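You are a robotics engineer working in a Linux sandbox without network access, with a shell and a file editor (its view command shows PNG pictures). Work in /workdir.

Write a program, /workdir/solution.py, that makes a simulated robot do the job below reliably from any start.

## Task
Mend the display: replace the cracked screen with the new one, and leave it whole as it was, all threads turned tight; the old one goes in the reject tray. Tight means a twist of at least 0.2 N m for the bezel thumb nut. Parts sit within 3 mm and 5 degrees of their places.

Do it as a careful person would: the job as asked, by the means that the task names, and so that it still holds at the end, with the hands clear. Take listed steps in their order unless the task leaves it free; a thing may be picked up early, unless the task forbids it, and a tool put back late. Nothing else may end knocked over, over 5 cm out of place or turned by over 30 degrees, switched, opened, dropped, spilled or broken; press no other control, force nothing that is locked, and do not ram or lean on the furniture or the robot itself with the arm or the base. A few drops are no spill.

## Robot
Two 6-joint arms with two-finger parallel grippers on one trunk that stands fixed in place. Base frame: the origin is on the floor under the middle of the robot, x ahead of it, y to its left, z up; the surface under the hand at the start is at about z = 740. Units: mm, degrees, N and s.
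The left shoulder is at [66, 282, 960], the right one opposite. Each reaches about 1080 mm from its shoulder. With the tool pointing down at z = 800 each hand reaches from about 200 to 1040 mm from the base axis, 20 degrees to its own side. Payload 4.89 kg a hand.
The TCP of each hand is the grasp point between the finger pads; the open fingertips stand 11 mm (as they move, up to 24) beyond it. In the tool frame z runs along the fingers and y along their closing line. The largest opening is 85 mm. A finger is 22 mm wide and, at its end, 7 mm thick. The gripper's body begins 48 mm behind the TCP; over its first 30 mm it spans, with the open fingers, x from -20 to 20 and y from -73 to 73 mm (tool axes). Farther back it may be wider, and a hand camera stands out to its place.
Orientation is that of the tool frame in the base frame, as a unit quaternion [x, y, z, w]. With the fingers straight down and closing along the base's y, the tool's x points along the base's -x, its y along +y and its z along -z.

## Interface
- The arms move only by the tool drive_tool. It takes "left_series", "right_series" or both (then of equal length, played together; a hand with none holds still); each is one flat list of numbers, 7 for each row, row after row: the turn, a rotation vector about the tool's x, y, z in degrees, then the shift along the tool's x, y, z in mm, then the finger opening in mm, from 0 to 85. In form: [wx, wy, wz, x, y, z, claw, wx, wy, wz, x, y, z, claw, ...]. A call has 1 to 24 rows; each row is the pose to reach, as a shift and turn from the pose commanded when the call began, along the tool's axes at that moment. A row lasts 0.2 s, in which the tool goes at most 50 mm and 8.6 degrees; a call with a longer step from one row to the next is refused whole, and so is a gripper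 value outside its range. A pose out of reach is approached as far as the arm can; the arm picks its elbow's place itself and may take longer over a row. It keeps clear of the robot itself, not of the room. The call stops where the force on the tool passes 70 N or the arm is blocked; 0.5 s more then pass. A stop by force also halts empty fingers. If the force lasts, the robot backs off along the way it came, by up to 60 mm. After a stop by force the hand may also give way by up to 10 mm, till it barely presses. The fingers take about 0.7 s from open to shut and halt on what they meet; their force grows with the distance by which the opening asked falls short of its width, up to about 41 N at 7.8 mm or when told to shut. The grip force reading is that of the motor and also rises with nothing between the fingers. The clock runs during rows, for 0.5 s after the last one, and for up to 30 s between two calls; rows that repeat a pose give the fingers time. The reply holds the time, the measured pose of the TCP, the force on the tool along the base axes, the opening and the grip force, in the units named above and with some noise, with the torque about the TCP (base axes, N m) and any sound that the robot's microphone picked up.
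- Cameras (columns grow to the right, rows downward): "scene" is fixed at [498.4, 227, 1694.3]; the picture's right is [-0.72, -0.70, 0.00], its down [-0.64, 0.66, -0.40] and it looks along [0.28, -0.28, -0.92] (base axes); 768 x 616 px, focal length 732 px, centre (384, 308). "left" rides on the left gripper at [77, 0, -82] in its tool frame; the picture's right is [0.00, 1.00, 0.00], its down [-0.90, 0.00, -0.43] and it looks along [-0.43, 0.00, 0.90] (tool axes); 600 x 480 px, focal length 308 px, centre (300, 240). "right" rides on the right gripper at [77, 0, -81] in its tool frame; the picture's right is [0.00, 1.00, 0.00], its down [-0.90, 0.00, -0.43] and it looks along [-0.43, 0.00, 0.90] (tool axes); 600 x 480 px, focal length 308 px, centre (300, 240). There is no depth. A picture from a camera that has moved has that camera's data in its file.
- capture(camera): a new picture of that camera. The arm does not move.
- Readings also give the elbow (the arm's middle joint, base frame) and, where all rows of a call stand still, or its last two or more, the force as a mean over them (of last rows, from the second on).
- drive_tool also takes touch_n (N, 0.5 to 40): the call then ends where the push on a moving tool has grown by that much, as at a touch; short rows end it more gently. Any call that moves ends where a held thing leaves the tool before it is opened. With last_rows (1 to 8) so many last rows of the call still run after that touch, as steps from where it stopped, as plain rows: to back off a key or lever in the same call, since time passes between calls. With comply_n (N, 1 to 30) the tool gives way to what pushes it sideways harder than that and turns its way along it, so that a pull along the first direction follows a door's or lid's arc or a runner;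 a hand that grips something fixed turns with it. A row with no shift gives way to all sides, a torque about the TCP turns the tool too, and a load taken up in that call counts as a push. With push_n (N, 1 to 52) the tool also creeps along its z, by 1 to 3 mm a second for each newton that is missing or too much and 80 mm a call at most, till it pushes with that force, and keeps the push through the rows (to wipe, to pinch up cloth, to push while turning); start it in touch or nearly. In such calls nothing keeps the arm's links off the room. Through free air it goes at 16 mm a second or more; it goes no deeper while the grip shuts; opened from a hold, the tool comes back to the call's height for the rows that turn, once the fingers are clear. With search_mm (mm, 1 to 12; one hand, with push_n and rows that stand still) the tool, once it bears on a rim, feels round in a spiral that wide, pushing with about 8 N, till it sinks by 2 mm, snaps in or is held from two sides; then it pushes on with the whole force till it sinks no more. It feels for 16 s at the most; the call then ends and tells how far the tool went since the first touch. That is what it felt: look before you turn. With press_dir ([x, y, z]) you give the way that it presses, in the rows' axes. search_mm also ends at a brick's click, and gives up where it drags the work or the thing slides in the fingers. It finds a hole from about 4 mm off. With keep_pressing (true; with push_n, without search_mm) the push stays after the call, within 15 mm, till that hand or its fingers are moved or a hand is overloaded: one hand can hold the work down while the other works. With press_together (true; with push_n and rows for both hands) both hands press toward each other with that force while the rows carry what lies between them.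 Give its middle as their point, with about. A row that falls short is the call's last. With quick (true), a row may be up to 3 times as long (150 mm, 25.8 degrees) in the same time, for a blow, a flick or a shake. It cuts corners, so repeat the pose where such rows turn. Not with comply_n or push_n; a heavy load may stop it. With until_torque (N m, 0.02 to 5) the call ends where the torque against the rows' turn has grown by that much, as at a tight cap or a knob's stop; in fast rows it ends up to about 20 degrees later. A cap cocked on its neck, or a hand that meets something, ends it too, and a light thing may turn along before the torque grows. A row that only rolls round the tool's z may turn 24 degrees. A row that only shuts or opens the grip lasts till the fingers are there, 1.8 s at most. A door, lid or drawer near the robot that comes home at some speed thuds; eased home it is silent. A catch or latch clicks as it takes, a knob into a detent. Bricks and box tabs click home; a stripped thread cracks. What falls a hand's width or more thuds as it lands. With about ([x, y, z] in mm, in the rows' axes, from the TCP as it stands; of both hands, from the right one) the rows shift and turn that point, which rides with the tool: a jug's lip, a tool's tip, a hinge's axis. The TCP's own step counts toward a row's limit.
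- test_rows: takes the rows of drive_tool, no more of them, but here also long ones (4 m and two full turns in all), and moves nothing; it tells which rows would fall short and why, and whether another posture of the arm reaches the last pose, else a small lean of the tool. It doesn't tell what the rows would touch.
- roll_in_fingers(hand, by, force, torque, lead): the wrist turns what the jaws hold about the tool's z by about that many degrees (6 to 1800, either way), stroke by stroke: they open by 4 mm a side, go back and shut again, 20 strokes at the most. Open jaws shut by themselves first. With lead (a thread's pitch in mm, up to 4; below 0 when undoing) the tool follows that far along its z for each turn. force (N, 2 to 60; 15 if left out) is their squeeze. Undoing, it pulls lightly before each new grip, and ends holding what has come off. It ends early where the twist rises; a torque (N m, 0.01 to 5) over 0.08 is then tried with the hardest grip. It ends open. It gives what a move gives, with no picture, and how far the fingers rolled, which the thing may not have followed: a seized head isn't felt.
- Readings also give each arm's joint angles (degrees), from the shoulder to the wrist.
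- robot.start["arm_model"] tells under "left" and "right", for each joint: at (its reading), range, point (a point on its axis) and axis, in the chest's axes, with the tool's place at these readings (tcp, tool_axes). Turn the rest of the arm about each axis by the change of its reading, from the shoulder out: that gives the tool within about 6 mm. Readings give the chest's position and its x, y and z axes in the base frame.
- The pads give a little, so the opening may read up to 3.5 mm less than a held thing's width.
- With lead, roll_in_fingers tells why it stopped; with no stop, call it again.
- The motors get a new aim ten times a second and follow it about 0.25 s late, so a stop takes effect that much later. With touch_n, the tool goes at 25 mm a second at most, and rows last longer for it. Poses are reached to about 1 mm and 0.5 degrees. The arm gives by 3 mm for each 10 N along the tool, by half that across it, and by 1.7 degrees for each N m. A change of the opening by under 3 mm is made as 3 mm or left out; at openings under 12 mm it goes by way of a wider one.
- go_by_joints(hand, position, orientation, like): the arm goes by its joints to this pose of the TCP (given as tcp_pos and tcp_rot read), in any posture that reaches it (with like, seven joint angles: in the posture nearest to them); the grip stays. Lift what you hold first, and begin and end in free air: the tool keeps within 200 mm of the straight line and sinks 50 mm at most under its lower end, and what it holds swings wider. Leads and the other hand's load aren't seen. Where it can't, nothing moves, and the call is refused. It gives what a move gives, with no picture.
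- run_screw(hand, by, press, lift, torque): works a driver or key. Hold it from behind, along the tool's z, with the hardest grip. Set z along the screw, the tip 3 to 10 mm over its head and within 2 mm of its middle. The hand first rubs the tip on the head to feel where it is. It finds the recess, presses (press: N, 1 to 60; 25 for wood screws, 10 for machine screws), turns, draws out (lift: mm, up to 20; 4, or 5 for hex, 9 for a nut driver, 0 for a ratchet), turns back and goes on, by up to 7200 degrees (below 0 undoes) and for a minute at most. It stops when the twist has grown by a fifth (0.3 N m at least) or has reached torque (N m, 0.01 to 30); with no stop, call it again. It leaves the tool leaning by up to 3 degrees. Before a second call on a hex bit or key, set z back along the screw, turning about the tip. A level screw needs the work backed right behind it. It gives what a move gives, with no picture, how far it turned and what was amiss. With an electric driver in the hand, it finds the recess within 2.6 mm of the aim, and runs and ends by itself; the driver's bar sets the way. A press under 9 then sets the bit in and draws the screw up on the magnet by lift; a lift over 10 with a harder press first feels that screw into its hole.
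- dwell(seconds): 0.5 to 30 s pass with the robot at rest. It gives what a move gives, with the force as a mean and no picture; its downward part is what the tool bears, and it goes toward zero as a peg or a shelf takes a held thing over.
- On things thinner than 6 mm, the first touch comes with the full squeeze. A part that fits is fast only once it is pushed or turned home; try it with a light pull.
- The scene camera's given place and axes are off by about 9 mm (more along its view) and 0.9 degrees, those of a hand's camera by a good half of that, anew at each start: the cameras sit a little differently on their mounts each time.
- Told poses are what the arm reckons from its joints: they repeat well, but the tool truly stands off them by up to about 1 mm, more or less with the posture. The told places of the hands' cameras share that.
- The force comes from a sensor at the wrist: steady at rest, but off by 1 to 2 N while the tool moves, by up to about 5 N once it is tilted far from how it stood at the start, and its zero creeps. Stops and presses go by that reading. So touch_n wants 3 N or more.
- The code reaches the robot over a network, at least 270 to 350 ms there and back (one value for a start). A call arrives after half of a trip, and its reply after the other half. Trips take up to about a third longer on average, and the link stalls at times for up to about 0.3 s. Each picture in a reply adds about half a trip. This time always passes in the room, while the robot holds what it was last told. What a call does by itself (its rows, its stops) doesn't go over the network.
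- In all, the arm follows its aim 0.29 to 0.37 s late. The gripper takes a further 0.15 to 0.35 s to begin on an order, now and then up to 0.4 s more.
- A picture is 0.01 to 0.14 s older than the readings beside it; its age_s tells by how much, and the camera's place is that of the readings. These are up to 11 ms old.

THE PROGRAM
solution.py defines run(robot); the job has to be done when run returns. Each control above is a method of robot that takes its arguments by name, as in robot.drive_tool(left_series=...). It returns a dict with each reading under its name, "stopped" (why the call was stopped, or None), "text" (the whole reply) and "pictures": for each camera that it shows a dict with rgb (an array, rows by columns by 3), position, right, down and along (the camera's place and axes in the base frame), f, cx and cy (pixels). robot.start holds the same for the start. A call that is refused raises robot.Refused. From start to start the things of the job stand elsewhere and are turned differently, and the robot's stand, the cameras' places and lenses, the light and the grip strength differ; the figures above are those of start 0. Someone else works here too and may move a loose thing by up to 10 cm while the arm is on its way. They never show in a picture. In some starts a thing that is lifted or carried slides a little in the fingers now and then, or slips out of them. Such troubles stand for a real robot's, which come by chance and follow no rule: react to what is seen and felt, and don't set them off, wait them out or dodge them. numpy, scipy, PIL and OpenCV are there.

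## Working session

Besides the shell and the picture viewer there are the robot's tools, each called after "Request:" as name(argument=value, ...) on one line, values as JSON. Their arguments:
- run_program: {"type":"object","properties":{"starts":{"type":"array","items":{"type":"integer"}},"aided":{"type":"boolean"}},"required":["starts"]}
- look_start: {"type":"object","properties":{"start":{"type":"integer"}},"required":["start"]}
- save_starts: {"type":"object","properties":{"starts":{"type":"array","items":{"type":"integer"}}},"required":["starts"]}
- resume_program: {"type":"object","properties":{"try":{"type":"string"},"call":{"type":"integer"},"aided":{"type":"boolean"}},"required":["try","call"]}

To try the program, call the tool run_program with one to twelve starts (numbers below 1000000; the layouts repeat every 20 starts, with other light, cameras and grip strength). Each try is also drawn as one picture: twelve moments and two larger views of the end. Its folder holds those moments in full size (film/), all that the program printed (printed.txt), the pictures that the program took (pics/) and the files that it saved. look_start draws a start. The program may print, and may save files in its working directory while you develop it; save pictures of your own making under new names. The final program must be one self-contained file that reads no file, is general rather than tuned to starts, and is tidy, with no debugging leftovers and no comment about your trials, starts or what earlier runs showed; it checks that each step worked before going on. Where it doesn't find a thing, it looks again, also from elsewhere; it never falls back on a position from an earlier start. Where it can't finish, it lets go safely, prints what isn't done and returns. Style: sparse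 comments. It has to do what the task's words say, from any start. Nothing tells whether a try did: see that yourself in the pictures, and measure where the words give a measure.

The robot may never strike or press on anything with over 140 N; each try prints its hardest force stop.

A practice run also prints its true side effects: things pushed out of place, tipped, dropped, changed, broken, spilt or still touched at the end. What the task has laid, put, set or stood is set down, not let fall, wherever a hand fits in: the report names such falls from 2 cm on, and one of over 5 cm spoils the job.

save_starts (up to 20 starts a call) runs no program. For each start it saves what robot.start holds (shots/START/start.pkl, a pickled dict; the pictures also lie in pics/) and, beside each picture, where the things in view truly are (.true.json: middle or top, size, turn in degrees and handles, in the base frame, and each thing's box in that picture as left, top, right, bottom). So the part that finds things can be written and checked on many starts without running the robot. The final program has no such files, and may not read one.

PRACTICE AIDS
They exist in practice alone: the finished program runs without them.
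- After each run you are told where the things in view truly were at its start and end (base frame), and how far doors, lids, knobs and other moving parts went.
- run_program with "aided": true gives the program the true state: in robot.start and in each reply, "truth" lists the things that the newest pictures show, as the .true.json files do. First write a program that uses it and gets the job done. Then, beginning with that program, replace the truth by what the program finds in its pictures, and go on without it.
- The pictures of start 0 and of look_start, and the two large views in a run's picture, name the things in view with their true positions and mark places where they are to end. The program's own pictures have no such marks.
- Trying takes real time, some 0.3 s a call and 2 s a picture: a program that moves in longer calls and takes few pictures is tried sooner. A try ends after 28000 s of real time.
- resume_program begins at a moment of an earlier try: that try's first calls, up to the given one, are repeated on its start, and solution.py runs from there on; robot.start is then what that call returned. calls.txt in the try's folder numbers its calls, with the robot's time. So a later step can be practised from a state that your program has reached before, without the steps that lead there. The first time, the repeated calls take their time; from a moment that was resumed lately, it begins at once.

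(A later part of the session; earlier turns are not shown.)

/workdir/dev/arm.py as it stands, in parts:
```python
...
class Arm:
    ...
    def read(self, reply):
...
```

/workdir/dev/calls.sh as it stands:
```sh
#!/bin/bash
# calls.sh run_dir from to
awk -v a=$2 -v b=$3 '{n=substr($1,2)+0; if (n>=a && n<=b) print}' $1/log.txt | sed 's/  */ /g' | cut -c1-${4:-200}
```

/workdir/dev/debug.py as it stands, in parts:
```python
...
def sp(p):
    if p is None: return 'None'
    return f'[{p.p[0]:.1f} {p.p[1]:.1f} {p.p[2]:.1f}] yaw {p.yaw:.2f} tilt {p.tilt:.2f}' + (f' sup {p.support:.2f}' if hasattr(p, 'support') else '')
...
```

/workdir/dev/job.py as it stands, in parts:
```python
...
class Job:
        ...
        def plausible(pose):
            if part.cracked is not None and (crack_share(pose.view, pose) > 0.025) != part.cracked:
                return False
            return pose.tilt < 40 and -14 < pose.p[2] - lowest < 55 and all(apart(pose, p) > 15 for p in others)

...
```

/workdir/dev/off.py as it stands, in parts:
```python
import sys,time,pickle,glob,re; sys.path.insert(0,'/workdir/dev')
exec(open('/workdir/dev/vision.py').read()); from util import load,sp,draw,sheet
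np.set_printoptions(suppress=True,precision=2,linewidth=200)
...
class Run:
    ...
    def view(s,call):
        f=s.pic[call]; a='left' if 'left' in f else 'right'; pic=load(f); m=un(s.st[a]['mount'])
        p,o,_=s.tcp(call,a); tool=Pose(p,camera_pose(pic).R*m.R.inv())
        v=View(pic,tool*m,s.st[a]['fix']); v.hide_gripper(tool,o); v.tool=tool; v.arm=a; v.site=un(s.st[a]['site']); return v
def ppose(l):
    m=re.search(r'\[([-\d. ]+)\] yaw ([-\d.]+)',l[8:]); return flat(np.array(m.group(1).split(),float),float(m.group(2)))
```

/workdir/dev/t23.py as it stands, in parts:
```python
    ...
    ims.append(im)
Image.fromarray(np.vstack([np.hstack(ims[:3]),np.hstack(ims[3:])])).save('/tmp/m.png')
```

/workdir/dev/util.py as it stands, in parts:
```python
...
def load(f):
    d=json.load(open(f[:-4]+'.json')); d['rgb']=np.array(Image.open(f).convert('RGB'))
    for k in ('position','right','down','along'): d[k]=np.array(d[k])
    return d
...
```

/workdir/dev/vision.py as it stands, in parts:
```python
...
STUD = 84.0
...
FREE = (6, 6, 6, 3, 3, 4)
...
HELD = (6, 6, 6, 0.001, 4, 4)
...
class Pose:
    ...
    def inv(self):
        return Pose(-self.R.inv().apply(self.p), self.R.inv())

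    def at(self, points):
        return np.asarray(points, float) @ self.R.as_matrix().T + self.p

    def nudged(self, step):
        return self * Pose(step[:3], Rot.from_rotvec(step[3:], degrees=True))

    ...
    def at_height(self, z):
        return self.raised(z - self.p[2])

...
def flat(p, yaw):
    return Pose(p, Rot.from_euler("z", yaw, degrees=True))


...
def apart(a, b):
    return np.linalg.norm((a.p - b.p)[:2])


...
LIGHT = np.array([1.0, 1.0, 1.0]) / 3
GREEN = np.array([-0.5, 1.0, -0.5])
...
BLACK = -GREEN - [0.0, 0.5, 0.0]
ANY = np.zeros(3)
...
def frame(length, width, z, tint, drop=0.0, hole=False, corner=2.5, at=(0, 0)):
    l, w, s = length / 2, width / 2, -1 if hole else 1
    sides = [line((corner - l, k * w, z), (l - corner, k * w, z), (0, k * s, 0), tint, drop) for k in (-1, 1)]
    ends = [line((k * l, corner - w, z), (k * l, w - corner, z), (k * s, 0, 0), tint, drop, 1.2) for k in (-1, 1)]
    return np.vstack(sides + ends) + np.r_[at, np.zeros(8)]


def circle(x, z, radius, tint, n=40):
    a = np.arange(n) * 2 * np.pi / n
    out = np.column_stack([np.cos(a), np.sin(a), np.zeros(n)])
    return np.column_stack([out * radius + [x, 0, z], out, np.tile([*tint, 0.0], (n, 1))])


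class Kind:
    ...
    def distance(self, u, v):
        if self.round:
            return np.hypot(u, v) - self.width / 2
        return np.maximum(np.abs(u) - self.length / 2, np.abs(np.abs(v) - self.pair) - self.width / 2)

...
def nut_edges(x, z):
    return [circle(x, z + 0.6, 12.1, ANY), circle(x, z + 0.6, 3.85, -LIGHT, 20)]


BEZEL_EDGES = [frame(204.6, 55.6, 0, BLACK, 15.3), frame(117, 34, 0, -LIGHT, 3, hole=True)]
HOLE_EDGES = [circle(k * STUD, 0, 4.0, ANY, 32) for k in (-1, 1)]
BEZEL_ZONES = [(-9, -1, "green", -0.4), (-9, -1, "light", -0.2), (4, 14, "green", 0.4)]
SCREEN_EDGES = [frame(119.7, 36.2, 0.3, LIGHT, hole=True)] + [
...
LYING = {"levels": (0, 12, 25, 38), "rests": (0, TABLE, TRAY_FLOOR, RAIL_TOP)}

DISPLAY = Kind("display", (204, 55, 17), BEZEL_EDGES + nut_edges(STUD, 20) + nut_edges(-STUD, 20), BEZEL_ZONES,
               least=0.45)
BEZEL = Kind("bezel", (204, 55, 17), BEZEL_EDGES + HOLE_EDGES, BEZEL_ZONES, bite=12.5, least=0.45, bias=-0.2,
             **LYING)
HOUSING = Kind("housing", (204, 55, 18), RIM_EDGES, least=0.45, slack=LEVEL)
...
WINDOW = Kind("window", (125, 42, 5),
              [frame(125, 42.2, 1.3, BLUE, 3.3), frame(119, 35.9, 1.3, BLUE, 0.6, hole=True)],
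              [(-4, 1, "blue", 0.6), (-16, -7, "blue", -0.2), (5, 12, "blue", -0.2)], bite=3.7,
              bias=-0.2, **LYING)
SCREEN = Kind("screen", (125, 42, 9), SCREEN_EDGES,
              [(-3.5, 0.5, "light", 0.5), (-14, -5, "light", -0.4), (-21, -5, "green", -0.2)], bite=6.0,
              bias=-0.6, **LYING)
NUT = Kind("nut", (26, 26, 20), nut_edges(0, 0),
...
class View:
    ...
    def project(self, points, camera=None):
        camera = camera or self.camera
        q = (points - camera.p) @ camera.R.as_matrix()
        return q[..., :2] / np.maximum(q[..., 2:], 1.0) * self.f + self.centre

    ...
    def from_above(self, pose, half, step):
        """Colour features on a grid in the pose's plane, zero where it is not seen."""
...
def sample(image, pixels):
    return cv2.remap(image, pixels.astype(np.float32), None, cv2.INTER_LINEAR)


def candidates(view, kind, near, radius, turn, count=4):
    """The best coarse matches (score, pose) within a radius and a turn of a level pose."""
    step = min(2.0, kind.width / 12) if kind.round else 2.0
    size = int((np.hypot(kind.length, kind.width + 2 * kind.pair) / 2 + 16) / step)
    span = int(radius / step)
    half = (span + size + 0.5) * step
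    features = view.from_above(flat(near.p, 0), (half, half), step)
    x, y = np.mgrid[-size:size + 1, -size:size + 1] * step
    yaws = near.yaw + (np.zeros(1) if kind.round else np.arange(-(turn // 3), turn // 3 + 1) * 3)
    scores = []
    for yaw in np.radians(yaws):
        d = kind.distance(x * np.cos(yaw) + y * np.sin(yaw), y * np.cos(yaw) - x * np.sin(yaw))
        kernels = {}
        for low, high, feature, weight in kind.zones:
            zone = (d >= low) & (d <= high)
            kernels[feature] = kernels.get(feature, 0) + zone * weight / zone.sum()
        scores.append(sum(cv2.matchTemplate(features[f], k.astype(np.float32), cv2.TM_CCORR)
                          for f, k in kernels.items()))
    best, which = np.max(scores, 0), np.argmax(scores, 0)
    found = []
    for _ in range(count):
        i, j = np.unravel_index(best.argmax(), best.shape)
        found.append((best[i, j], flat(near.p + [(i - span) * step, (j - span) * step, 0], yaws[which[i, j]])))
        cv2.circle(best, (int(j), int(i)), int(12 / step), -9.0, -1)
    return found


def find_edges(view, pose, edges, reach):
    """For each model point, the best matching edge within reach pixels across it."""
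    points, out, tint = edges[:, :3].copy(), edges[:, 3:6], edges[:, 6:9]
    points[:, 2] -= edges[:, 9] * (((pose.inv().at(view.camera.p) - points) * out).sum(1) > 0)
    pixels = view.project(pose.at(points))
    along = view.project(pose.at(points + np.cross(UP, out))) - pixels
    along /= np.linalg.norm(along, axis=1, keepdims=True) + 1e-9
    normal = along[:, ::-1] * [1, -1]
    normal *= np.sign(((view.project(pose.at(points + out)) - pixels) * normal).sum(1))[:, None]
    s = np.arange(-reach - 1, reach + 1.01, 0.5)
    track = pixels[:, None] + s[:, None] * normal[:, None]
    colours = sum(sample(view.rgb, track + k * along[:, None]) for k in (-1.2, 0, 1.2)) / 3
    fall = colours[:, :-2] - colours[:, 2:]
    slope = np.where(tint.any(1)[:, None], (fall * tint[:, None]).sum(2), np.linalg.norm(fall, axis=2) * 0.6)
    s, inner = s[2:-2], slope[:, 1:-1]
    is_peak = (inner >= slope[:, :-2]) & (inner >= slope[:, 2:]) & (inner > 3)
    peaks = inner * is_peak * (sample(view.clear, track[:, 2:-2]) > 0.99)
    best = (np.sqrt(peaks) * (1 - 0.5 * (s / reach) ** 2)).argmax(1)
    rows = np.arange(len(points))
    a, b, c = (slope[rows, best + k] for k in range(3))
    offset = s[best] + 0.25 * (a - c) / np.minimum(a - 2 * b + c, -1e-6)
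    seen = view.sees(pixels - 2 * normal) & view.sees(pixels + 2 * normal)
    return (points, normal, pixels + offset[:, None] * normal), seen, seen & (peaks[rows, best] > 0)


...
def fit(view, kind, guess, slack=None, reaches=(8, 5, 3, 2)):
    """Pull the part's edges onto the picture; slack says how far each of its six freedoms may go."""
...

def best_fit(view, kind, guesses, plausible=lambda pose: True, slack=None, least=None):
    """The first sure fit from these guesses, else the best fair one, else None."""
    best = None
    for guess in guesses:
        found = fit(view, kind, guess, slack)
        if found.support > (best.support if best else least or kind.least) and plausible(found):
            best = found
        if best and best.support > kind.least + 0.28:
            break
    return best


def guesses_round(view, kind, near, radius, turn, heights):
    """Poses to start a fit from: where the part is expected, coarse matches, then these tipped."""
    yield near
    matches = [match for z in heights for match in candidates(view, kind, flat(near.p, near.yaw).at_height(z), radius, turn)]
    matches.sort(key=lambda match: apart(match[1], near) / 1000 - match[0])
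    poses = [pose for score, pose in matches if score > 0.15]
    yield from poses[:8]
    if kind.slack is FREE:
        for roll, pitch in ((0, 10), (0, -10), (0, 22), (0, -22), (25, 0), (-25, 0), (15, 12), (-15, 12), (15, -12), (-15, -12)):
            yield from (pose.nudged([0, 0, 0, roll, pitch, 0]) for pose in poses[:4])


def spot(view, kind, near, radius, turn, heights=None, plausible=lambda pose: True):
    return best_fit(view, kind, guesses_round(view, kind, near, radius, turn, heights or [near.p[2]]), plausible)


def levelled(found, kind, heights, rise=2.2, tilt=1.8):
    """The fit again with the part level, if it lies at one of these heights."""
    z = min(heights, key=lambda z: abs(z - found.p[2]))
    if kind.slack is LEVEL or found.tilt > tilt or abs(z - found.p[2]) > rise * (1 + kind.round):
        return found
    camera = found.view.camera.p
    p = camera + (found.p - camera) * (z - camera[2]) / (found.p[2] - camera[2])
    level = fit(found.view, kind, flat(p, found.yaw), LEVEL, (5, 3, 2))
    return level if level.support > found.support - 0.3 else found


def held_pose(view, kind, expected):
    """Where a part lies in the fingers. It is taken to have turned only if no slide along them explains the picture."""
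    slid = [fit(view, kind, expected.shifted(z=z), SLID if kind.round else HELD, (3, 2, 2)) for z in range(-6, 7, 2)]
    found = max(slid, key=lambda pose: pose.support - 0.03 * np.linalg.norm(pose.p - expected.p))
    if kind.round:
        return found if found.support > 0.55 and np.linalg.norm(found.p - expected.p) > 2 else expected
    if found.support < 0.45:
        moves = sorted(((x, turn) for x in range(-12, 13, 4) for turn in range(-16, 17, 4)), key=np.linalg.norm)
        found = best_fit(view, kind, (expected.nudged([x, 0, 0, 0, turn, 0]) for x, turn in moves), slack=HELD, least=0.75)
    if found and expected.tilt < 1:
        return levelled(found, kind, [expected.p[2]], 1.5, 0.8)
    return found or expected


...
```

```bash
cd /workdir; python - <<'EOF'
p='/workdir/dev/vision.py'; s=open(p).read()
s=s.replace('''BEZEL_EDGES = [frame(204.6, 55.6, 0, BLACK, 15.3), frame(117, 34, 0, -LIGHT, 3, hole=True)]
HOLE_EDGES = [circle(k * STUD, 0, 4.0, ANY, 32) for k in (-1, 1)]
''','''OUTLINE = frame(204.6, 55.6, 0, BLACK, 15.3)
BEZEL_EDGES = [OUTLINE, frame(117, 34, 0, ANY, hole=True), circle(STUD, 0, 4.0, ANY, 32), circle(-STUD, 0, 4.0, ANY, 32)]
DISPLAY_EDGES = [OUTLINE, frame(117, 34, 0, -LIGHT, 3, hole=True), *nut_edges(STUD, 20), *nut_edges(-STUD, 20)]
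''')
s=s.replace('''BEZEL_EDGES + nut_edges(STUD, 20) + nut_edges(-STUD, 20), BEZEL_ZONES,
               least=0.45)''','''DISPLAY_EDGES, BEZEL_ZONES, least=0.45)''')
s=s.replace('''BEZEL_EDGES + HOLE_EDGES, BEZEL_ZONES, bite=12.5, least=0.45, bias=-0.2,
             **LYING)''','''BEZEL_EDGES, BEZEL_ZONES, bite=12.5, bias=-0.2, **LYING)''')
a=s.index('def candidates('); b=s.index('def find_edges(')
s=s[:a]+'''def candidates(view, kind, near, radius, turn, count=3):
    """The best coarse matches (score, pose) in the plane of a pose, within a radius and a turn of it."""
    step = 2.0
    size = int((np.hypot(kind.length, kind.width + 2 * kind.pair) / 2 + 16) / step)
    span = int(radius / step)
    half = (span + size + 0.5) * step
    features = view.from_above(near, (half, half), step)
    x, y = np.mgrid[-size:size + 1, -size:size + 1] * step
    yaws = np.zeros(1) if kind.round else np.arange(-(turn // 3), turn // 3 + 1) * 3
    scores = []
    for yaw in np.radians(yaws):
        d = kind.distance(x * np.cos(yaw) + y * np.sin(yaw), y * np.cos(yaw) - x * np.sin(yaw))
        kernels = {}
        for low, high, feature, weight in kind.zones:
            zone = (d >= low) & (d <= high)
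            kernels[feature] = kernels.get(feature, 0) + zone * weight / zone.sum()
        scores.append(sum(cv2.matchTemplate(features[f], k.astype(np.float32), cv2.TM_CCORR)
                          for f, k in kernels.items()))
    best, which = np.max(scores, 0), np.argmax(scores, 0)
    found = []
    for _ in range(count):
        i, j = np.unravel_index(best.argmax(), best.shape)
        found.append((best[i, j], near.nudged([(i - span) * step, (j - span) * step, 0, 0, 0, yaws[which[i, j]]])))
        cv2.circle(best, (int(j), int(i)), int(12 / step), -9.0, -1)
    return found


'''+s[b:]
a=s.index('def guesses_round('); b=s.index('def levelled(')
s=s[:a]+'''def guesses_round(view, kind, near, radius, turn, heights):
    """Poses to start a fit from: where the part is expected, then coarse matches, level and tipped."""

    def matches(planes, radius, turn):
        found = [match for plane in planes for match in candidates(view, kind, plane, radius, turn)]
        return [pose for score, pose in sorted(found, key=lambda m: apart(m[1], near) / 1000 - m[0]) if score > 0.15]

    yield near
    level = matches([flat(near.p, near.yaw).at_height(z) for z in heights], radius, turn)
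    yield from level[:8]
    if kind.slack is FREE:
        places = [pose for i, pose in enumerate(level) if all(apart(pose, other) > 30 for other in level[:i])]
        for place in places[:3]:
            yield from matches([place.at_height(z).nudged([0, 0, 0, roll, pitch, 0]) for z in heights
                                for roll in (0, 22, -22) for pitch in (0, 12, -12, 24, -24)], 24, 9)[:20]


def spot(view, kind, near, radius, turn, heights=None, plausible=lambda pose: True):
    return best_fit(view, kind, guesses_round(view, kind, near, radius, turn, heights or [near.p[2]]), plausible)


'''+s[b:]
a=s.index('def best_fit('); b=s.index('def guesses_round(')
s=s[:a]+'''def best_fit(view, kind, guesses, plausible=lambda pose: True, slack=None):
    """The first sure fit from these guesses, else the best fair one, else None."""
    best = None
    for guess in guesses:
        found = fit(view, kind, guess, slack)
        for _ in range(3):
            if found.support > 0.35 and (found.R.inv() * guess.R).magnitude() > 0.02:
                guess, found = found, fit(view, kind, found, slack)
        if found.support > (best.support if best else kind.least) and plausible(found):
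            best = found
        if best and best.support > kind.least + 0.15:
            break
    return best


'''+s[b:]
s=s.replace("slack=HELD, least=0.75)","slack=HELD)")
s=s.replace("bite=3.7,\n              bias=-0.2,","bite=3.7,\n              least=0.75, bias=-0.2,").replace("bite=6.0,\n              bias=-0.6,","bite=6.0,\n              least=0.75, bias=-0.6,")
open(p,'w').write(s)
EOF
cat > dev/t27.py <<'EOF'
exec(open('/workdir/dev/off.py').read())
K={'screen':SCREEN,'window':WINDOW,'bezel':BEZEL}; runs={}; rng=np.random.default_rng(0); res={k:[] for k in K}
for d,c,k,t,yaw,tilt,dr in pickle.load(open('/tmp/cases.pkl','rb')):
    if not dr and rng.random()<.6: continue
    R=runs.get(d) or Run(d); runs[d]=R; v=R.view(c); kind=K[k]; far=v.tool.p[2]-t[2]>150
    near=flat([*v.tool.p[:2],810],v.tool.yaw); low=v.site.p[2]+kind.height
    if apart(near,Pose(t,None))>(150 if far else 40): continue
    t0=time.time(); f=spot(v,kind,near,*((150,90) if far else (40,24)),[low+z for z in kind.levels]); dt=time.time()-t0
    if not f: print(d[5:],c,k,'NONE',t,yaw,tilt,far,round(dt,1)); continue
    err=f.at([0,0,-kind.height/2])-t; res[k].append([f.support,*err,f.tilt-tilt,dt])
    if abs(err).max()>2.5 or abs(f.tilt-tilt)>2: print(d[5:],c,k,sp(f),err,tilt,far,round(dt,1))
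for k,r in res.items():
    r=np.array(r); print(k,len(r),np.percentile(r[:,0],[0,10,25,50]),'mean',r[:,1:].mean(0),'sd',r[:,1:].std(0),'max',abs(r[:,1:]).max(0))
EOF
python dev/t27.py
```

```text
012_start7 188 screen [763.6 71.8 779.2] yaw 269.92 tilt 2.49 sup 0.92 [-0.34 -2.01  2.68] 0.0 False 1.2
013_start14 282 screen NONE [875.  13. 780.] -96.0 7.0 False 14.4
013_start14 303 screen NONE [875.  13. 780.] -96.0 7.0 False 7.8
013_start14 331 screen NONE [875. -18. 790.] -102.0 17.0 False 13.6
013_start14 339 screen NONE [876. -17. 790.] -102.0 17.0 False 7.8
013_start14 343 screen NONE [876. -17. 790.] -102.0 17.0 False 7.9
013_start5 235 screen NONE [770.  28. 791.] -94.0 18.0 False 8.2
013_start5 243 screen [820.0 29.5 753.8] yaw 275.49 tilt 5.85 sup 0.96 [ 1.43  0.67 -4.64] 0.0 True 6.7
screen 47 [0.87 0.92 0.98 0.99] mean [-0.12  0.32 -0.61  0.45  2.99] sd [0.44 0.87 0.93 0.95 3.62] max [ 1.43  2.01  4.64  5.85 15.7 ]
window 36 [0.99 1.   1.   1.  ] mean [-0.26 -0.16  0.32  0.19  0.4 ] sd [0.48 0.61 0.52 0.26 0.22] max [1.26 1.58 1.21 0.65 0.7 ]
bezel 20 [0.7  0.73 0.74 0.76] mean [ 0.26 -0.2   0.26  0.4   5.08] sd [0.48 0.6  0.85 0.32 4.4 ] max [ 1.06  1.23  1.49  1.5  11.18]
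```

```bash
cd /workdir; cat > dev/t28.py <<'EOF'
exec(open('/workdir/dev/off.py').read())
from PIL import Image
ims=[]
for d,c,t,yaw in (('runs/013_start14',282,[875,13,784],264),('runs/013_start14',331,[875,-18,794],258),('runs/013_start5',235,[770,28,795],266)):
    R=Run(d); v=R.view(c); low=v.site.p[2]+9; near=flat([*v.tool.p[:2],810],v.tool.yaw)
    fs=[fit(v,SCREEN,flat(t,yaw).nudged([0,0,0,r,p,0]),(6,6,6,8,8,4)) for r in (-15,-7,0,7,15) for p in (-17,-7,0,7,17)]
    f=max(fs,key=lambda f:f.support); print(sp(f),(flat(t,f.yaw).inv()*f).R.as_rotvec(degrees=True),'tool',sp(v.tool))
    G=list(guesses_round(v,SCREEN,near,40,24,[low+z for z in SCREEN.levels]))
    for g in G[:14]: print('   ',sp(g),'->',sp(fit(v,SCREEN,g)))
EOF
python dev/t28.py
```

```text
[875.3 12.2 783.8] yaw 263.59 tilt 7.31 sup 0.91 [-1.74 -7.1  -0.11] tool [859.3 4.7 843.9] yaw 263.55 tilt 0.38 sup 0.00
    [859.3 4.7 810.0] yaw 263.55 tilt 0.00 sup 0.00 -> [858.6 2.2 813.7] yaw 263.74 tilt 4.53 sup 0.23
    [870.1 11.5 796.2] yaw 269.55 tilt 0.00 sup 0.00 -> [869.7 12.2 792.0] yaw 269.34 tilt 0.10 sup 0.64
    [869.7 25.7 796.2] yaw 269.55 tilt 0.00 sup 0.00 -> [869.8 23.7 795.7] yaw 269.35 tilt 1.51 sup 0.52
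    [874.8 17.0 770.2] yaw 260.55 tilt 0.00 sup 0.00 -> [875.4 16.1 774.2] yaw 263.83 tilt 3.11 sup 0.62
    [868.8 -18.5 758.2] yaw 269.55 tilt 0.00 sup 0.00 -> [869.0 -17.4 759.3] yaw 269.48 tilt 3.85 sup 0.50
    [869.0 19.7 758.2] yaw 269.55 tilt 0.00 sup 0.00 -> [869.3 21.5 758.2] yaw 269.36 tilt 9.70 sup 0.31
    [870.4 13.5 783.2] yaw 269.55 tilt 0.00 sup 0.00 -> [869.4 12.6 791.6] yaw 269.45 tilt 10.04 sup 0.43
    [869.7 25.7 783.2] yaw 269.55 tilt 0.00 sup 0.00 -> [869.7 22.0 784.8] yaw 269.38 tilt 1.68 sup 0.59
    [869.0 -16.5 796.2] yaw 269.55 tilt 0.00 sup 0.00 -> [869.4 -17.0 792.1] yaw 269.37 tilt 2.71 sup 0.54
    [868.1 13.5 783.3] yaw 268.33 tilt 32.56 sup 0.00 -> [868.6 14.5 782.7] yaw 268.76 tilt 33.26 sup 0.56
    [868.2 13.6 795.8] yaw 269.02 tilt 25.06 sup 0.00 -> [868.9 14.0 793.2] yaw 269.07 tilt 21.23 sup 0.35
    [868.1 -10.4 779.7] yaw 270.77 tilt 32.56 sup 0.00 -> [868.4 -9.8 783.2] yaw 269.76 tilt 32.83 sup 0.57
    [870.1 11.5 796.2] yaw 269.55 tilt 12.00 sup 0.00 -> [869.7 12.4 798.7] yaw 269.39 tilt 7.82 sup 0.69
    [872.1 9.7 759.0] yaw 262.99 tilt 24.00 sup 0.00 -> [871.8 2.7 774.3] yaw 266.71 tilt 29.30 sup 0.34
[875.7 -17.0 793.5] yaw 258.22 tilt 17.05 sup 0.92 [ -0.09 -17.05  -0.01] tool [870.0 -12.5 834.2] yaw 257.23 tilt 0.59 sup 0.00
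    [870.0 -12.5 810.0] yaw 257.23 tilt 0.00 sup 0.00 -> [869.4 -12.5 809.5] yaw 257.84 tilt 4.16 sup 0.28
    [867.4 -5.8 758.2] yaw 266.23 tilt 0.00 sup 0.00 -> [868.6 -4.0 756.8] yaw 268.65 tilt 4.39 sup 0.44
    [872.8 -9.0 770.2] yaw 257.23 tilt 0.00 sup 0.00 -> [874.5 -9.3 767.1] yaw 257.01 tilt 1.71 sup 0.44
    [868.5 -10.1 783.2] yaw 266.23 tilt 0.00 sup 0.00 -> [869.3 -8.8 778.8] yaw 268.88 tilt 3.18 sup 0.20
    [885.0 -9.7 770.2] yaw 260.23 tilt 0.00 sup 0.00 -> [885.2 -7.7 763.4] yaw 261.78 tilt 4.71 sup 0.42
    [870.2 -20.7 796.2] yaw 269.23 tilt 0.00 sup 0.00 -> [869.7 -19.4 794.6] yaw 269.22 tilt 1.72 sup 0.33
    [866.7 -17.9 758.2] yaw 266.23 tilt 0.00 sup 0.00 -> [868.0 -15.5 755.5] yaw 267.91 tilt 4.95 sup 0.43
    [874.1 -21.6 783.2] yaw 254.23 tilt 0.00 sup 0.00 -> [873.0 -21.5 779.8] yaw 255.66 tilt 2.00 sup 0.47
    [869.5 -32.9 796.2] yaw 269.23 tilt 0.00 sup 0.00 -> [869.5 -31.8 792.5] yaw 269.36 tilt 2.28 sup 0.35
    [865.8 -16.5 763.7] yaw 268.09 tilt 32.56 sup 0.00 -> [867.4 -15.7 758.5] yaw 269.15 tilt 30.23 sup 0.46
    [867.7 -18.6 775.7] yaw 268.09 tilt 32.56 sup 0.00 -> [867.9 -15.0 767.3] yaw 269.56 tilt 30.35 sup 0.51
    [866.8 -14.9 762.3] yaw 266.23 tilt 24.00 sup 0.00 -> [868.1 -14.9 758.8] yaw 267.39 tilt 24.38 sup 0.38
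    [867.3 -11.6 771.4] yaw 268.54 tilt 25.06 sup 0.00 -> [867.3 -9.7 769.7] yaw 269.33 tilt 28.41 sup 0.56
    [867.7 -20.4 789.5] yaw 268.09 tilt 32.56 sup 0.00 -> [868.4 -18.0 785.2] yaw 269.81 tilt 29.88 sup 0.54
[770.1 29.7 794.6] yaw 266.19 tilt 18.15 sup 0.91 [ -0.07 -18.15  -0.01] tool [762.6 17.1 874.2] yaw 270.00 tilt 0.05 sup 0.00
    [762.6 17.1 810.0] yaw 270.00 tilt 0.00 sup 0.00 -> [762.7 16.7 814.7] yaw 270.42 tilt 1.28 sup 0.30
    [756.6 35.1 770.3] yaw 270.00 tilt 0.00 sup 0.00 -> [756.9 34.7 766.8] yaw 270.17 tilt 2.80 sup 0.52
    [766.6 43.1 758.3] yaw 264.00 tilt 0.00 sup 0.00 -> [767.6 43.9 758.9] yaw 264.99 tilt 3.94 sup 0.51
    [754.6 45.1 758.3] yaw 270.00 tilt 0.00 sup 0.00 -> [754.3 48.9 746.6] yaw 270.12 tilt 1.47 sup 0.55
    [758.6 31.1 783.3] yaw 270.00 tilt 0.00 sup 0.00 -> [757.8 32.2 774.4] yaw 270.68 tilt 5.09 sup 0.55
    [768.6 39.1 770.3] yaw 258.00 tilt 0.00 sup 0.00 -> [768.5 40.2 768.3] yaw 261.63 tilt 9.19 sup 0.39
    [766.6 13.1 796.3] yaw 261.00 tilt 0.00 sup 0.00 -> [767.0 16.0 796.0] yaw 262.34 tilt 6.30 sup 0.37
    [768.6 39.1 783.3] yaw 261.00 tilt 0.00 sup 0.00 -> [769.2 35.0 781.6] yaw 265.96 tilt 13.40 sup 0.65
    [766.6 21.1 783.3] yaw 261.00 tilt 0.00 sup 0.00 -> [767.0 24.3 781.9] yaw 260.62 tilt 5.15 sup 0.37
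    [754.5 41.1 757.8] yaw 272.31 tilt 25.06 sup 0.00 -> [754.3 44.7 751.4] yaw 271.27 tilt 24.05 sup 0.48
    [754.1 27.6 760.7] yaw 274.35 tilt 32.56 sup 0.00 -> [755.0 26.1 764.7] yaw 274.18 tilt 33.61 sup 0.37
    [752.9 43.1 756.8] yaw 270.00 tilt 22.00 sup 0.00 -> [752.8 45.9 750.1] yaw 270.28 tilt 19.32 sup 0.54
    [754.9 33.4 759.8] yaw 271.86 tilt 32.56 sup 0.00 -> [755.3 35.0 754.2] yaw 273.40 tilt 28.40 sup 0.59
    [755.8 26.0 774.3] yaw 274.35 tilt 32.56 sup 0.00 -> [755.5 26.6 770.6] yaw 273.82 tilt 32.34 sup 0.33
```

```bash
cd /workdir; cat > dev/t29.py <<'EOF'
exec(open('/workdir/dev/off.py').read())
from PIL import Image
rows=[]
for d,c,t,yaw in (('runs/013_start14',282,[875,13,784],264),('runs/013_start5',235,[770,28,795],266),('runs/012_start11',None,None,None),('runs/012_start7',188,[764,74,777],270),('runs/012_start16',None,None,None)):
    R=Run(d)
    if c is None:
        c,l=[(c,l) for c,l in R.log if 'spot screen #' in l and 'None' not in l][0]; t=ppose(l).p; yaw=270
    v=R.view(c); pose=flat(t,yaw); u,w=np.arange(-100,101,1.),np.arange(-50,51,1.)
    px=v.project(pose.at(np.stack(np.meshgrid(u,w,[0.],indexing='ij'),-1)[:,:,0])); rgb=sample(cv2.GaussianBlur(v.rgb,(0,0),.7),px)
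    print(np.median(rgb[50:150,38:62].reshape(-1,3),0),np.percentile(rgb[50:150,38:62].mean(2),[10,50,75,90]),np.percentile(rgb[45:155,[30,31,69,70]].mean(2),[10,50,90]))
    light=rgb.mean(2)+10; g=rgb@GREEN/light
    f=v.from_above(pose,(100,50),1.)
    dark=np.tanh((62-cv2.erode(light,np.ones((3,3))))/12)
    col=lambda x:np.repeat(((x+1)*127)[...,None],3,2)
    rows.append(np.vstack([255*(rgb.clip(0,255)/255)**.7,col(f['light']),col(f['green']),col(dark)]))
Image.fromarray(np.hstack(rows).astype('uint8').transpose(1,0,2)).resize((1608,1010)).save('/tmp/m.png')
EOF
python dev/t29.py
```

```text
[14.22 19.2  28.26] [ 11.29  20.6   64.35 109.85] [56.66 79.12 89.54]
[12.68 17.46 26.97] [12.8  19.   62.48 97.95] [26.99 66.18 78.36]
[25.45 29.45 32.84] [16.8  29.05 50.61 92.73] [ 90.   111.89 169.1 ]
[40.47 40.71 44.31] [ 21.58  42.24  76.18 149.61] [110.98 139.2  205.54]
[25.73 30.24 34.93] [17.97 30.06 53.06 98.31] [ 93.12 115.59 174.92]
```

View /tmp/m.png

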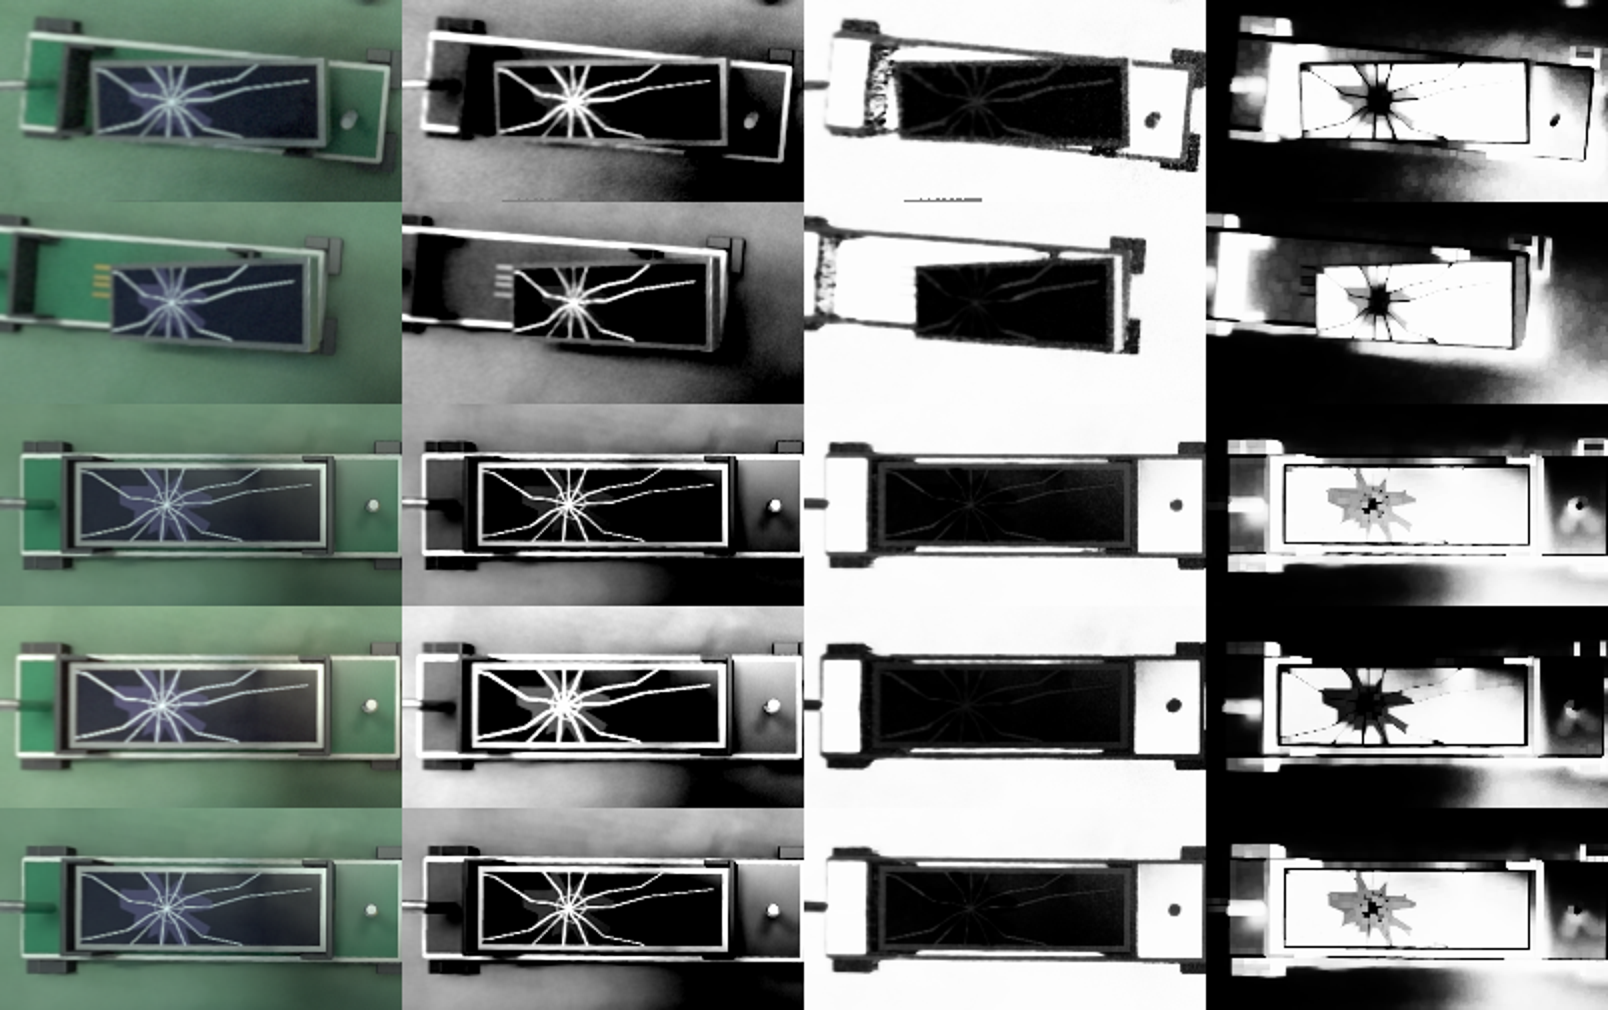

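```bash
cd /workdir; cat > dev/t30.py <<'EOF'
src=open('/workdir/dev/off.py').read().replace("exec(open('/workdir/dev/vision.py').read())","exec(open('/workdir/dev/vision.py').read().replace('\"grey\": light,','\"grey\": light, \"dark\": np.tanh((64 - light) / 14),'))")
exec(src)
Z={'old':SCREEN.zones,
 'a':[(-3,0,'dark',-.3),(-9,-4,'dark',.4),(-21,0,'green',-.4),(2,8,'green',.15)],
 'b':[(-3,0,'dark',-.4),(-7,-3.5,'dark',.4),(-21,-3,'green',-.3)],
 'c':[(-3,0,'light',.3),(-7,-3.5,'light',-.4),(-8,0,'green',-.4),(2,7,'green',.2)]}
runs={}; cases=[c for c in pickle.load(open('/tmp/cases.pkl','rb')) if c[2]=='screen' and c[5]>2]
seen=set()
for d,c,k,t,yaw,tilt,dr in cases:
    if (d,tuple(t//3)) in seen and c not in (282,331,339): continue
    seen.add((d,tuple(t//3)))
    R=runs.get(d) or Run(d); runs[d]=R; v=R.view(c); far=v.tool.p[2]-t[2]>150; kind=SCREEN
    near=flat([*v.tool.p[:2],810],v.tool.yaw); low=v.site.p[2]+kind.height; out=[]
    if apart(near,Pose(t,None))>(150 if far else 40): continue
    for z,zones in Z.items():
        SCREEN.zones=zones; n=[0]
        def gen():
            for g in guesses_round(v,kind,near,*((150,90) if far else (40,24)),[low+z for z in kind.levels]): n[0]+=1; yield g
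        f=best_fit(v,kind,gen()); out.append(f'{z}:#{n[0]} '+(f'{f.support:.2f} {abs(f.at([0,0,-4.5])-t).max():.1f}' if f else 'NONE    '))
    print(d[5:],c,tilt,far,*out,sep=' | ')
EOF
python dev/t30.py
```

```text
012_start11 | 201 | 26.0 | False | old:#1 0.99 1.8 | a:#1 0.99 1.8 | b:#1 0.99 1.8 | c:#1 0.99 1.8
013_start14 | 275 | 7.0 | False | old:#11 0.94 0.9 | a:#10 0.94 1.0 | b:#10 0.94 0.9 | c:#10 0.94 1.0
013_start14 | 282 | 7.0 | False | old:#49 NONE     | a:#29 0.89 1.3 | b:#29 0.89 1.2 | c:#29 0.89 1.3
013_start14 | 323 | 17.0 | False | old:#14 0.91 0.6 | a:#10 0.91 0.6 | b:#10 0.91 0.6 | c:#29 0.89 0.6
013_start14 | 331 | 17.0 | False | old:#49 NONE     | a:#15 0.92 0.8 | b:#29 0.90 0.8 | c:#29 NONE    
013_start14 | 339 | 17.0 | False | old:#29 NONE     | a:#29 0.88 1.1 | b:#29 0.89 1.0 | c:#29 0.88 1.0
013_start5 | 235 | 18.0 | False | old:#29 NONE     | a:#10 0.91 0.7 | b:#12 0.91 0.7 | c:#18 0.91 0.7
013_start5 | 288 | 15.0 | False | old:#12 0.94 1.4 | a:#29 NONE     | b:#20 0.94 1.4 | c:#29 NONE    
013_start5 | 336 | 26.0 | False | old:#2 1.00 1.0 | a:#2 1.00 1.0 | b:#2 1.00 1.0 | c:#2 1.00 1.0
013_start5 | 356 | 24.0 | False | old:#2 1.00 1.3 | a:#2 1.00 1.3 | b:#2 1.00 1.3 | c:#2 1.00 1.2
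```

```bash
cd /workdir; bash dev/calls.sh runs/013_start5 252 272 180 | grep -v "TEXT\|level"; echo; bash dev/calls.sh runs/013_start5 414 440 180 | grep -v "TEXT\|level" | grep "grip\|lowered\|spot\|lies\|touch_n': 3.5"; cat > /tmp/t.py <<'EOF'
import json,glob
for n in range(20):
    for f in glob.glob(f'/workdir/shots/{n}/pics/*.true.json'):
        j=json.load(open(f)); j=j if isinstance(j,list) else j.get('things',j)
        c=[t['centre'][:2] for t in j if t['name'] in('display bezel','display housing')]
        if c: print(n,c[0],end='; '); break
EOF
python /tmp/t.py
```

```text
[252 559s] spot screen #1 [818.7 29.8 757.5] yaw 274.92 tilt 0.34 sup 0.99 TRUE [819.0, 29.0, 754.0] yaw -85.0 tilt 0 z [750.0, 759.0] 
[252 559s] DRAG cracked screen [818.7 29.6 758.3] yaw 274.94 tilt 0.00 sup 0.99
[253 561s] r 3 claw 20 tcp [818.8 29.5 834.8] err [ 0.13 -0.13 -0.48] h 274.9 tilt 0.4 F [ 0.05 -0.08 0.34] M [0.04 0. 0.01] open 19.6 
[254 566s] r 20 {'touch_n': 3.5} claw 20 tcp [818.6 29.6 782.4] err [-0.07 -0.03 0. ] h 274.9 tilt 0.2 F [-0.4 0.1 1.3] M [ 0. -0.01 0.02] open 19.6 stopped in row 20 (right hand):
[255 569s] r 12 {'push_n': 4.0} claw 20 tcp [846.3 31.8 782.3] err [-0.27 -0.24 -0.1 ] h 274.8 tilt 0.1 F [-1.1 -1.2 2.8] M [0.03 0.02 0. ] open 19.6 
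[256 571s] r 5 claw 20 tcp [846.3 31.7 806. ] err [-0.27 -0.34 -0.1 ] h 274.8 tilt 0.1 F [-0.32 0.11 0.08] M [-0.01 -0.05 -0.01] open 19.6 
[257 573s] r 3 claw 20 tcp [846.6 32.1 834.6] err [ 0.08 0.12 -0.68] h 274.8 tilt 0.1 F [-0.57 -0.07 0.42] M [ 0.02 -0.06 0. ] open 19.6 
[258 574s] r 3 claw 85 tcp [818.3 29.3 835.6] err [-0.37 -0.33 0.32] h 274.9 tilt 0.1 F [-0.24 -0.13 -0.14] M [ 0.01 -0.05 0. ] open 85.2 
[259 574s] spot screen #49 [845.0 30.9 762.6] yaw 273.68 tilt 4.69 sup 0.68 TRUE [847.0, 31.0, 754.0] yaw -85.0 tilt 0 z [750.0, 759.0] 
[260 578s] r 3 claw 56 tcp [843.2 32.9 834.9] err [-0.26 0.09 -0.38] h 273.9 tilt 0.1 F [-0.47 0.03 0.61] M [ 0. -0.08 0.02] open 56.0 
[261 581s] r 9 {'touch_n': 5} claw 56 tcp [843.8 33.2 792.2] err [ 0.34 0.39 -0.23] h 273.9 tilt 4.6 F [-0.3 -0.5 0.5] M [ 0.09 -0.04 0.04] open 56.0 
[262 583s] r 5 {'touch_n': 5} claw 56 tcp [844.3 32.3 778.4] err [ 0.13 0.4 -0.08] h 273.8 tilt 4.5 F [-0.6 0.5 0.4] M [-0.08 -0.1 0.02] open 56.0 
[263 584s] r 3 claw 56 tcp [844.3 32.3 778.5] err [0.13 0.4 0.02] h 273.8 tilt 4.5 F [-0.31 0.33 0.37] M [-0.03 -0.07 0.02] open 56.0 
[264 587s] r 1 claw 0 tcp [844.1 32.2 782.8] err [-0.07 0.3 4.32] h 273.9 tilt 4.4 F [-0.87 0.06 5.23] M [ 0.07 -0.01 0.03] open 0.0 
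[264 587s] RETRY the fingers missed the cracked screen
[265 589s] r 1 claw 12.0 tcp [844. 32.1 783. ] err [-0.17 0.2 4.52] h 273.9 tilt 4.5 F [-0.18 -0.14 0.84] M [ 0.04 -0.03 0.01] open 12.0 
[266 591s] r 5 claw 12.0 tcp [844.3 32.1 803.1] err [ 0.13 0.2 -0.38] h 273.9 tilt 4.5 F [-0.18 -0.03 0.14] M [ 0.01 -0.03 -0.01] open 12.0 
[267 592s] r 3 claw 12.0 tcp [844.1 31.8 835.3] err [-0.09 -0.14 0.02] h 273.9 tilt 4.5 F [-0.31 -0.14 0.2 ] M [0.02 0. 0.01] open 12.0 
[268 595s] r 9 claw 85 tcp [ 842.5 -185.5 885.4] err [-0.04 -0.19 0.11] h 270.0 tilt 0.3 F [-0.34 -0.17 0.6 ] M [-0.08 -0.01 -0.01] open 84.8 
[269 595s] spot tray #1 [842.6 -185.5 775.3] yaw 90.01 tilt 0.00 sup 1.00 TRUE [843.0, -185.0, 763.0] yaw -90.0 tilt 0 z [750.0, 776.0] 
[270 599s] r 9 claw 85 tcp [844.6 30.7 835.5] err [-0.37 -0.18 0.22] h 273.7 tilt 0.2 F [-0.35 0.51 0.52] M [ 0.02 -0.02 0. ] open 84.8 
[271 599s] spot screen #2 [861.4 31.9 757.5] yaw 272.87 tilt 0.15 sup 0.98 TRUE [861.0, 32.0, 754.0] yaw -87.0 tilt 0 z [750.0, 759.0] 
[272 601s] r 3 claw 56 tcp [860.1 4.3 835.1] err [-0.3 -0.35 -0.18] h 272.9 tilt 0.3 F [0.04 0.14 0.6 ] M [-0.04 -0.01 -0.01] open 56.0 

[415 874s] spot window held [755.5 190.6 838.3] yaw 92.17 tilt 29.79 sup 0.85 TRUE [756.0, 191.0, 837.0] yaw -88.0 tilt 29 z [804.0, 869.0]
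[415 874s] grip [ 0.88 -0.2 19.23] [ 0. -2.22 0.02]
[418 881s] spot window held [763.3 251.9 811.4] yaw 89.68 tilt 0.00 sup 0.94 TRUE [764.0, 253.0, 809.0] yaw -90.0 tilt 1 z [806.0, 813.0]
[418 881s] grip [ 1.04 -0.14 19.23] [ 0. -2.23 0.06]
[420 890s] spot window held [763.4 73.8 811.9] yaw 90.26 tilt 0.00 sup 0.94 TRUE [764.0, 75.0, 809.0] yaw -90.0 tilt 1 z [806.0, 813.0]
[420 890s] grip [ 0.97 -0.25 19.23] [ 0. -2.25 -0. ]
[422 894s] l 10 {'touch_n': 3.5} claw 0 tcp [763.7 71.8 805.8] err [ 0.71 -0.31 0. ] h 90.3 tilt 2.3 F [-0.9 0.7 0.5] M [-0.12 -0.16 0.02] open 42.0 stopped in row 5 (left hand): t
[422 894s] lowered: above by 4.14
[424 896s] spot window held [763.4 73.6 790.7] yaw 90.28 tilt 0.00 sup 0.96 TRUE [764.0, 75.0, 788.0] yaw -90.0 tilt 1 z [785.0, 792.0]
[424 896s] grip [ 0.95 -0.2 19.23] [ 0.01 -2.25 -0.02]
[427 901s] l 10 {'touch_n': 3.5} claw 0 tcp [763.7 71.9 805.8] err [ 0.87 -0.33 0. ] h 90.3 tilt 2.3 F [-0.7 0.7 0.6] M [-0.13 -0.17 0.03] open 42.0 stopped in row 6 (left hand): t
[427 901s] lowered: above by 4.14
[429 903s] spot window held [762.8 74.1 790.2] yaw 90.26 tilt 0.00 sup 0.92 TRUE [764.0, 76.0, 788.0] yaw -90.0 tilt 1 z [784.0, 791.0]
[429 903s] grip [ 1.01 -0.2 19.23] [ 0.01 -2.26 0. ]
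[432 909s] l 10 {'touch_n': 3.5} claw 0 tcp [763.2 72.5 804. ] err [0.47 0.33 0. ] h 90.3 tilt 2.8 F [ 0.5 -0.1 0.7] M [0.02 0.04 0. ] open 42.0 stopped in row 8 (left hand): the f
[432 909s] lowered: above by 2.34
[437 916s] lies_at window False TRUE [764.0, 76.0, 781.0] yaw -90.0 tilt 2 z [777.0, 786.0]
[439 918s] spot housing #1 [762.8 73.9 768.5] yaw 90.20 tilt 0.00 sup 0.90 TRUE [763.0, 75.0, 774.0] yaw -90.0 tilt 0 z [750.0, 798.0] 
0 [763.0, 75.0]; 1 [813.0, -25.0]; 2 [663.0, 75.0]; 3 [713.0, 75.0]; 4 [713.0, 25.0]; 5 [763.0, 75.0]; 6 [763.0, 75.0]; 7 [763.0, 75.0]; 8 [663.0, 75.0]; 9 [813.0, 75.0]; 10 [713.0, 25.0]; 11 [763.0, 75.0]; 12 [663.0, 75.0]; 13 [763.0, 75.0]; 14 [863.0, 25.0]; 15 [713.0, 75.0]; 16 [763.0, 25.0]; 17 [663.0, 75.0]; 18 [763.0, 75.0]; 19 [713.0, 75.0]; 
```

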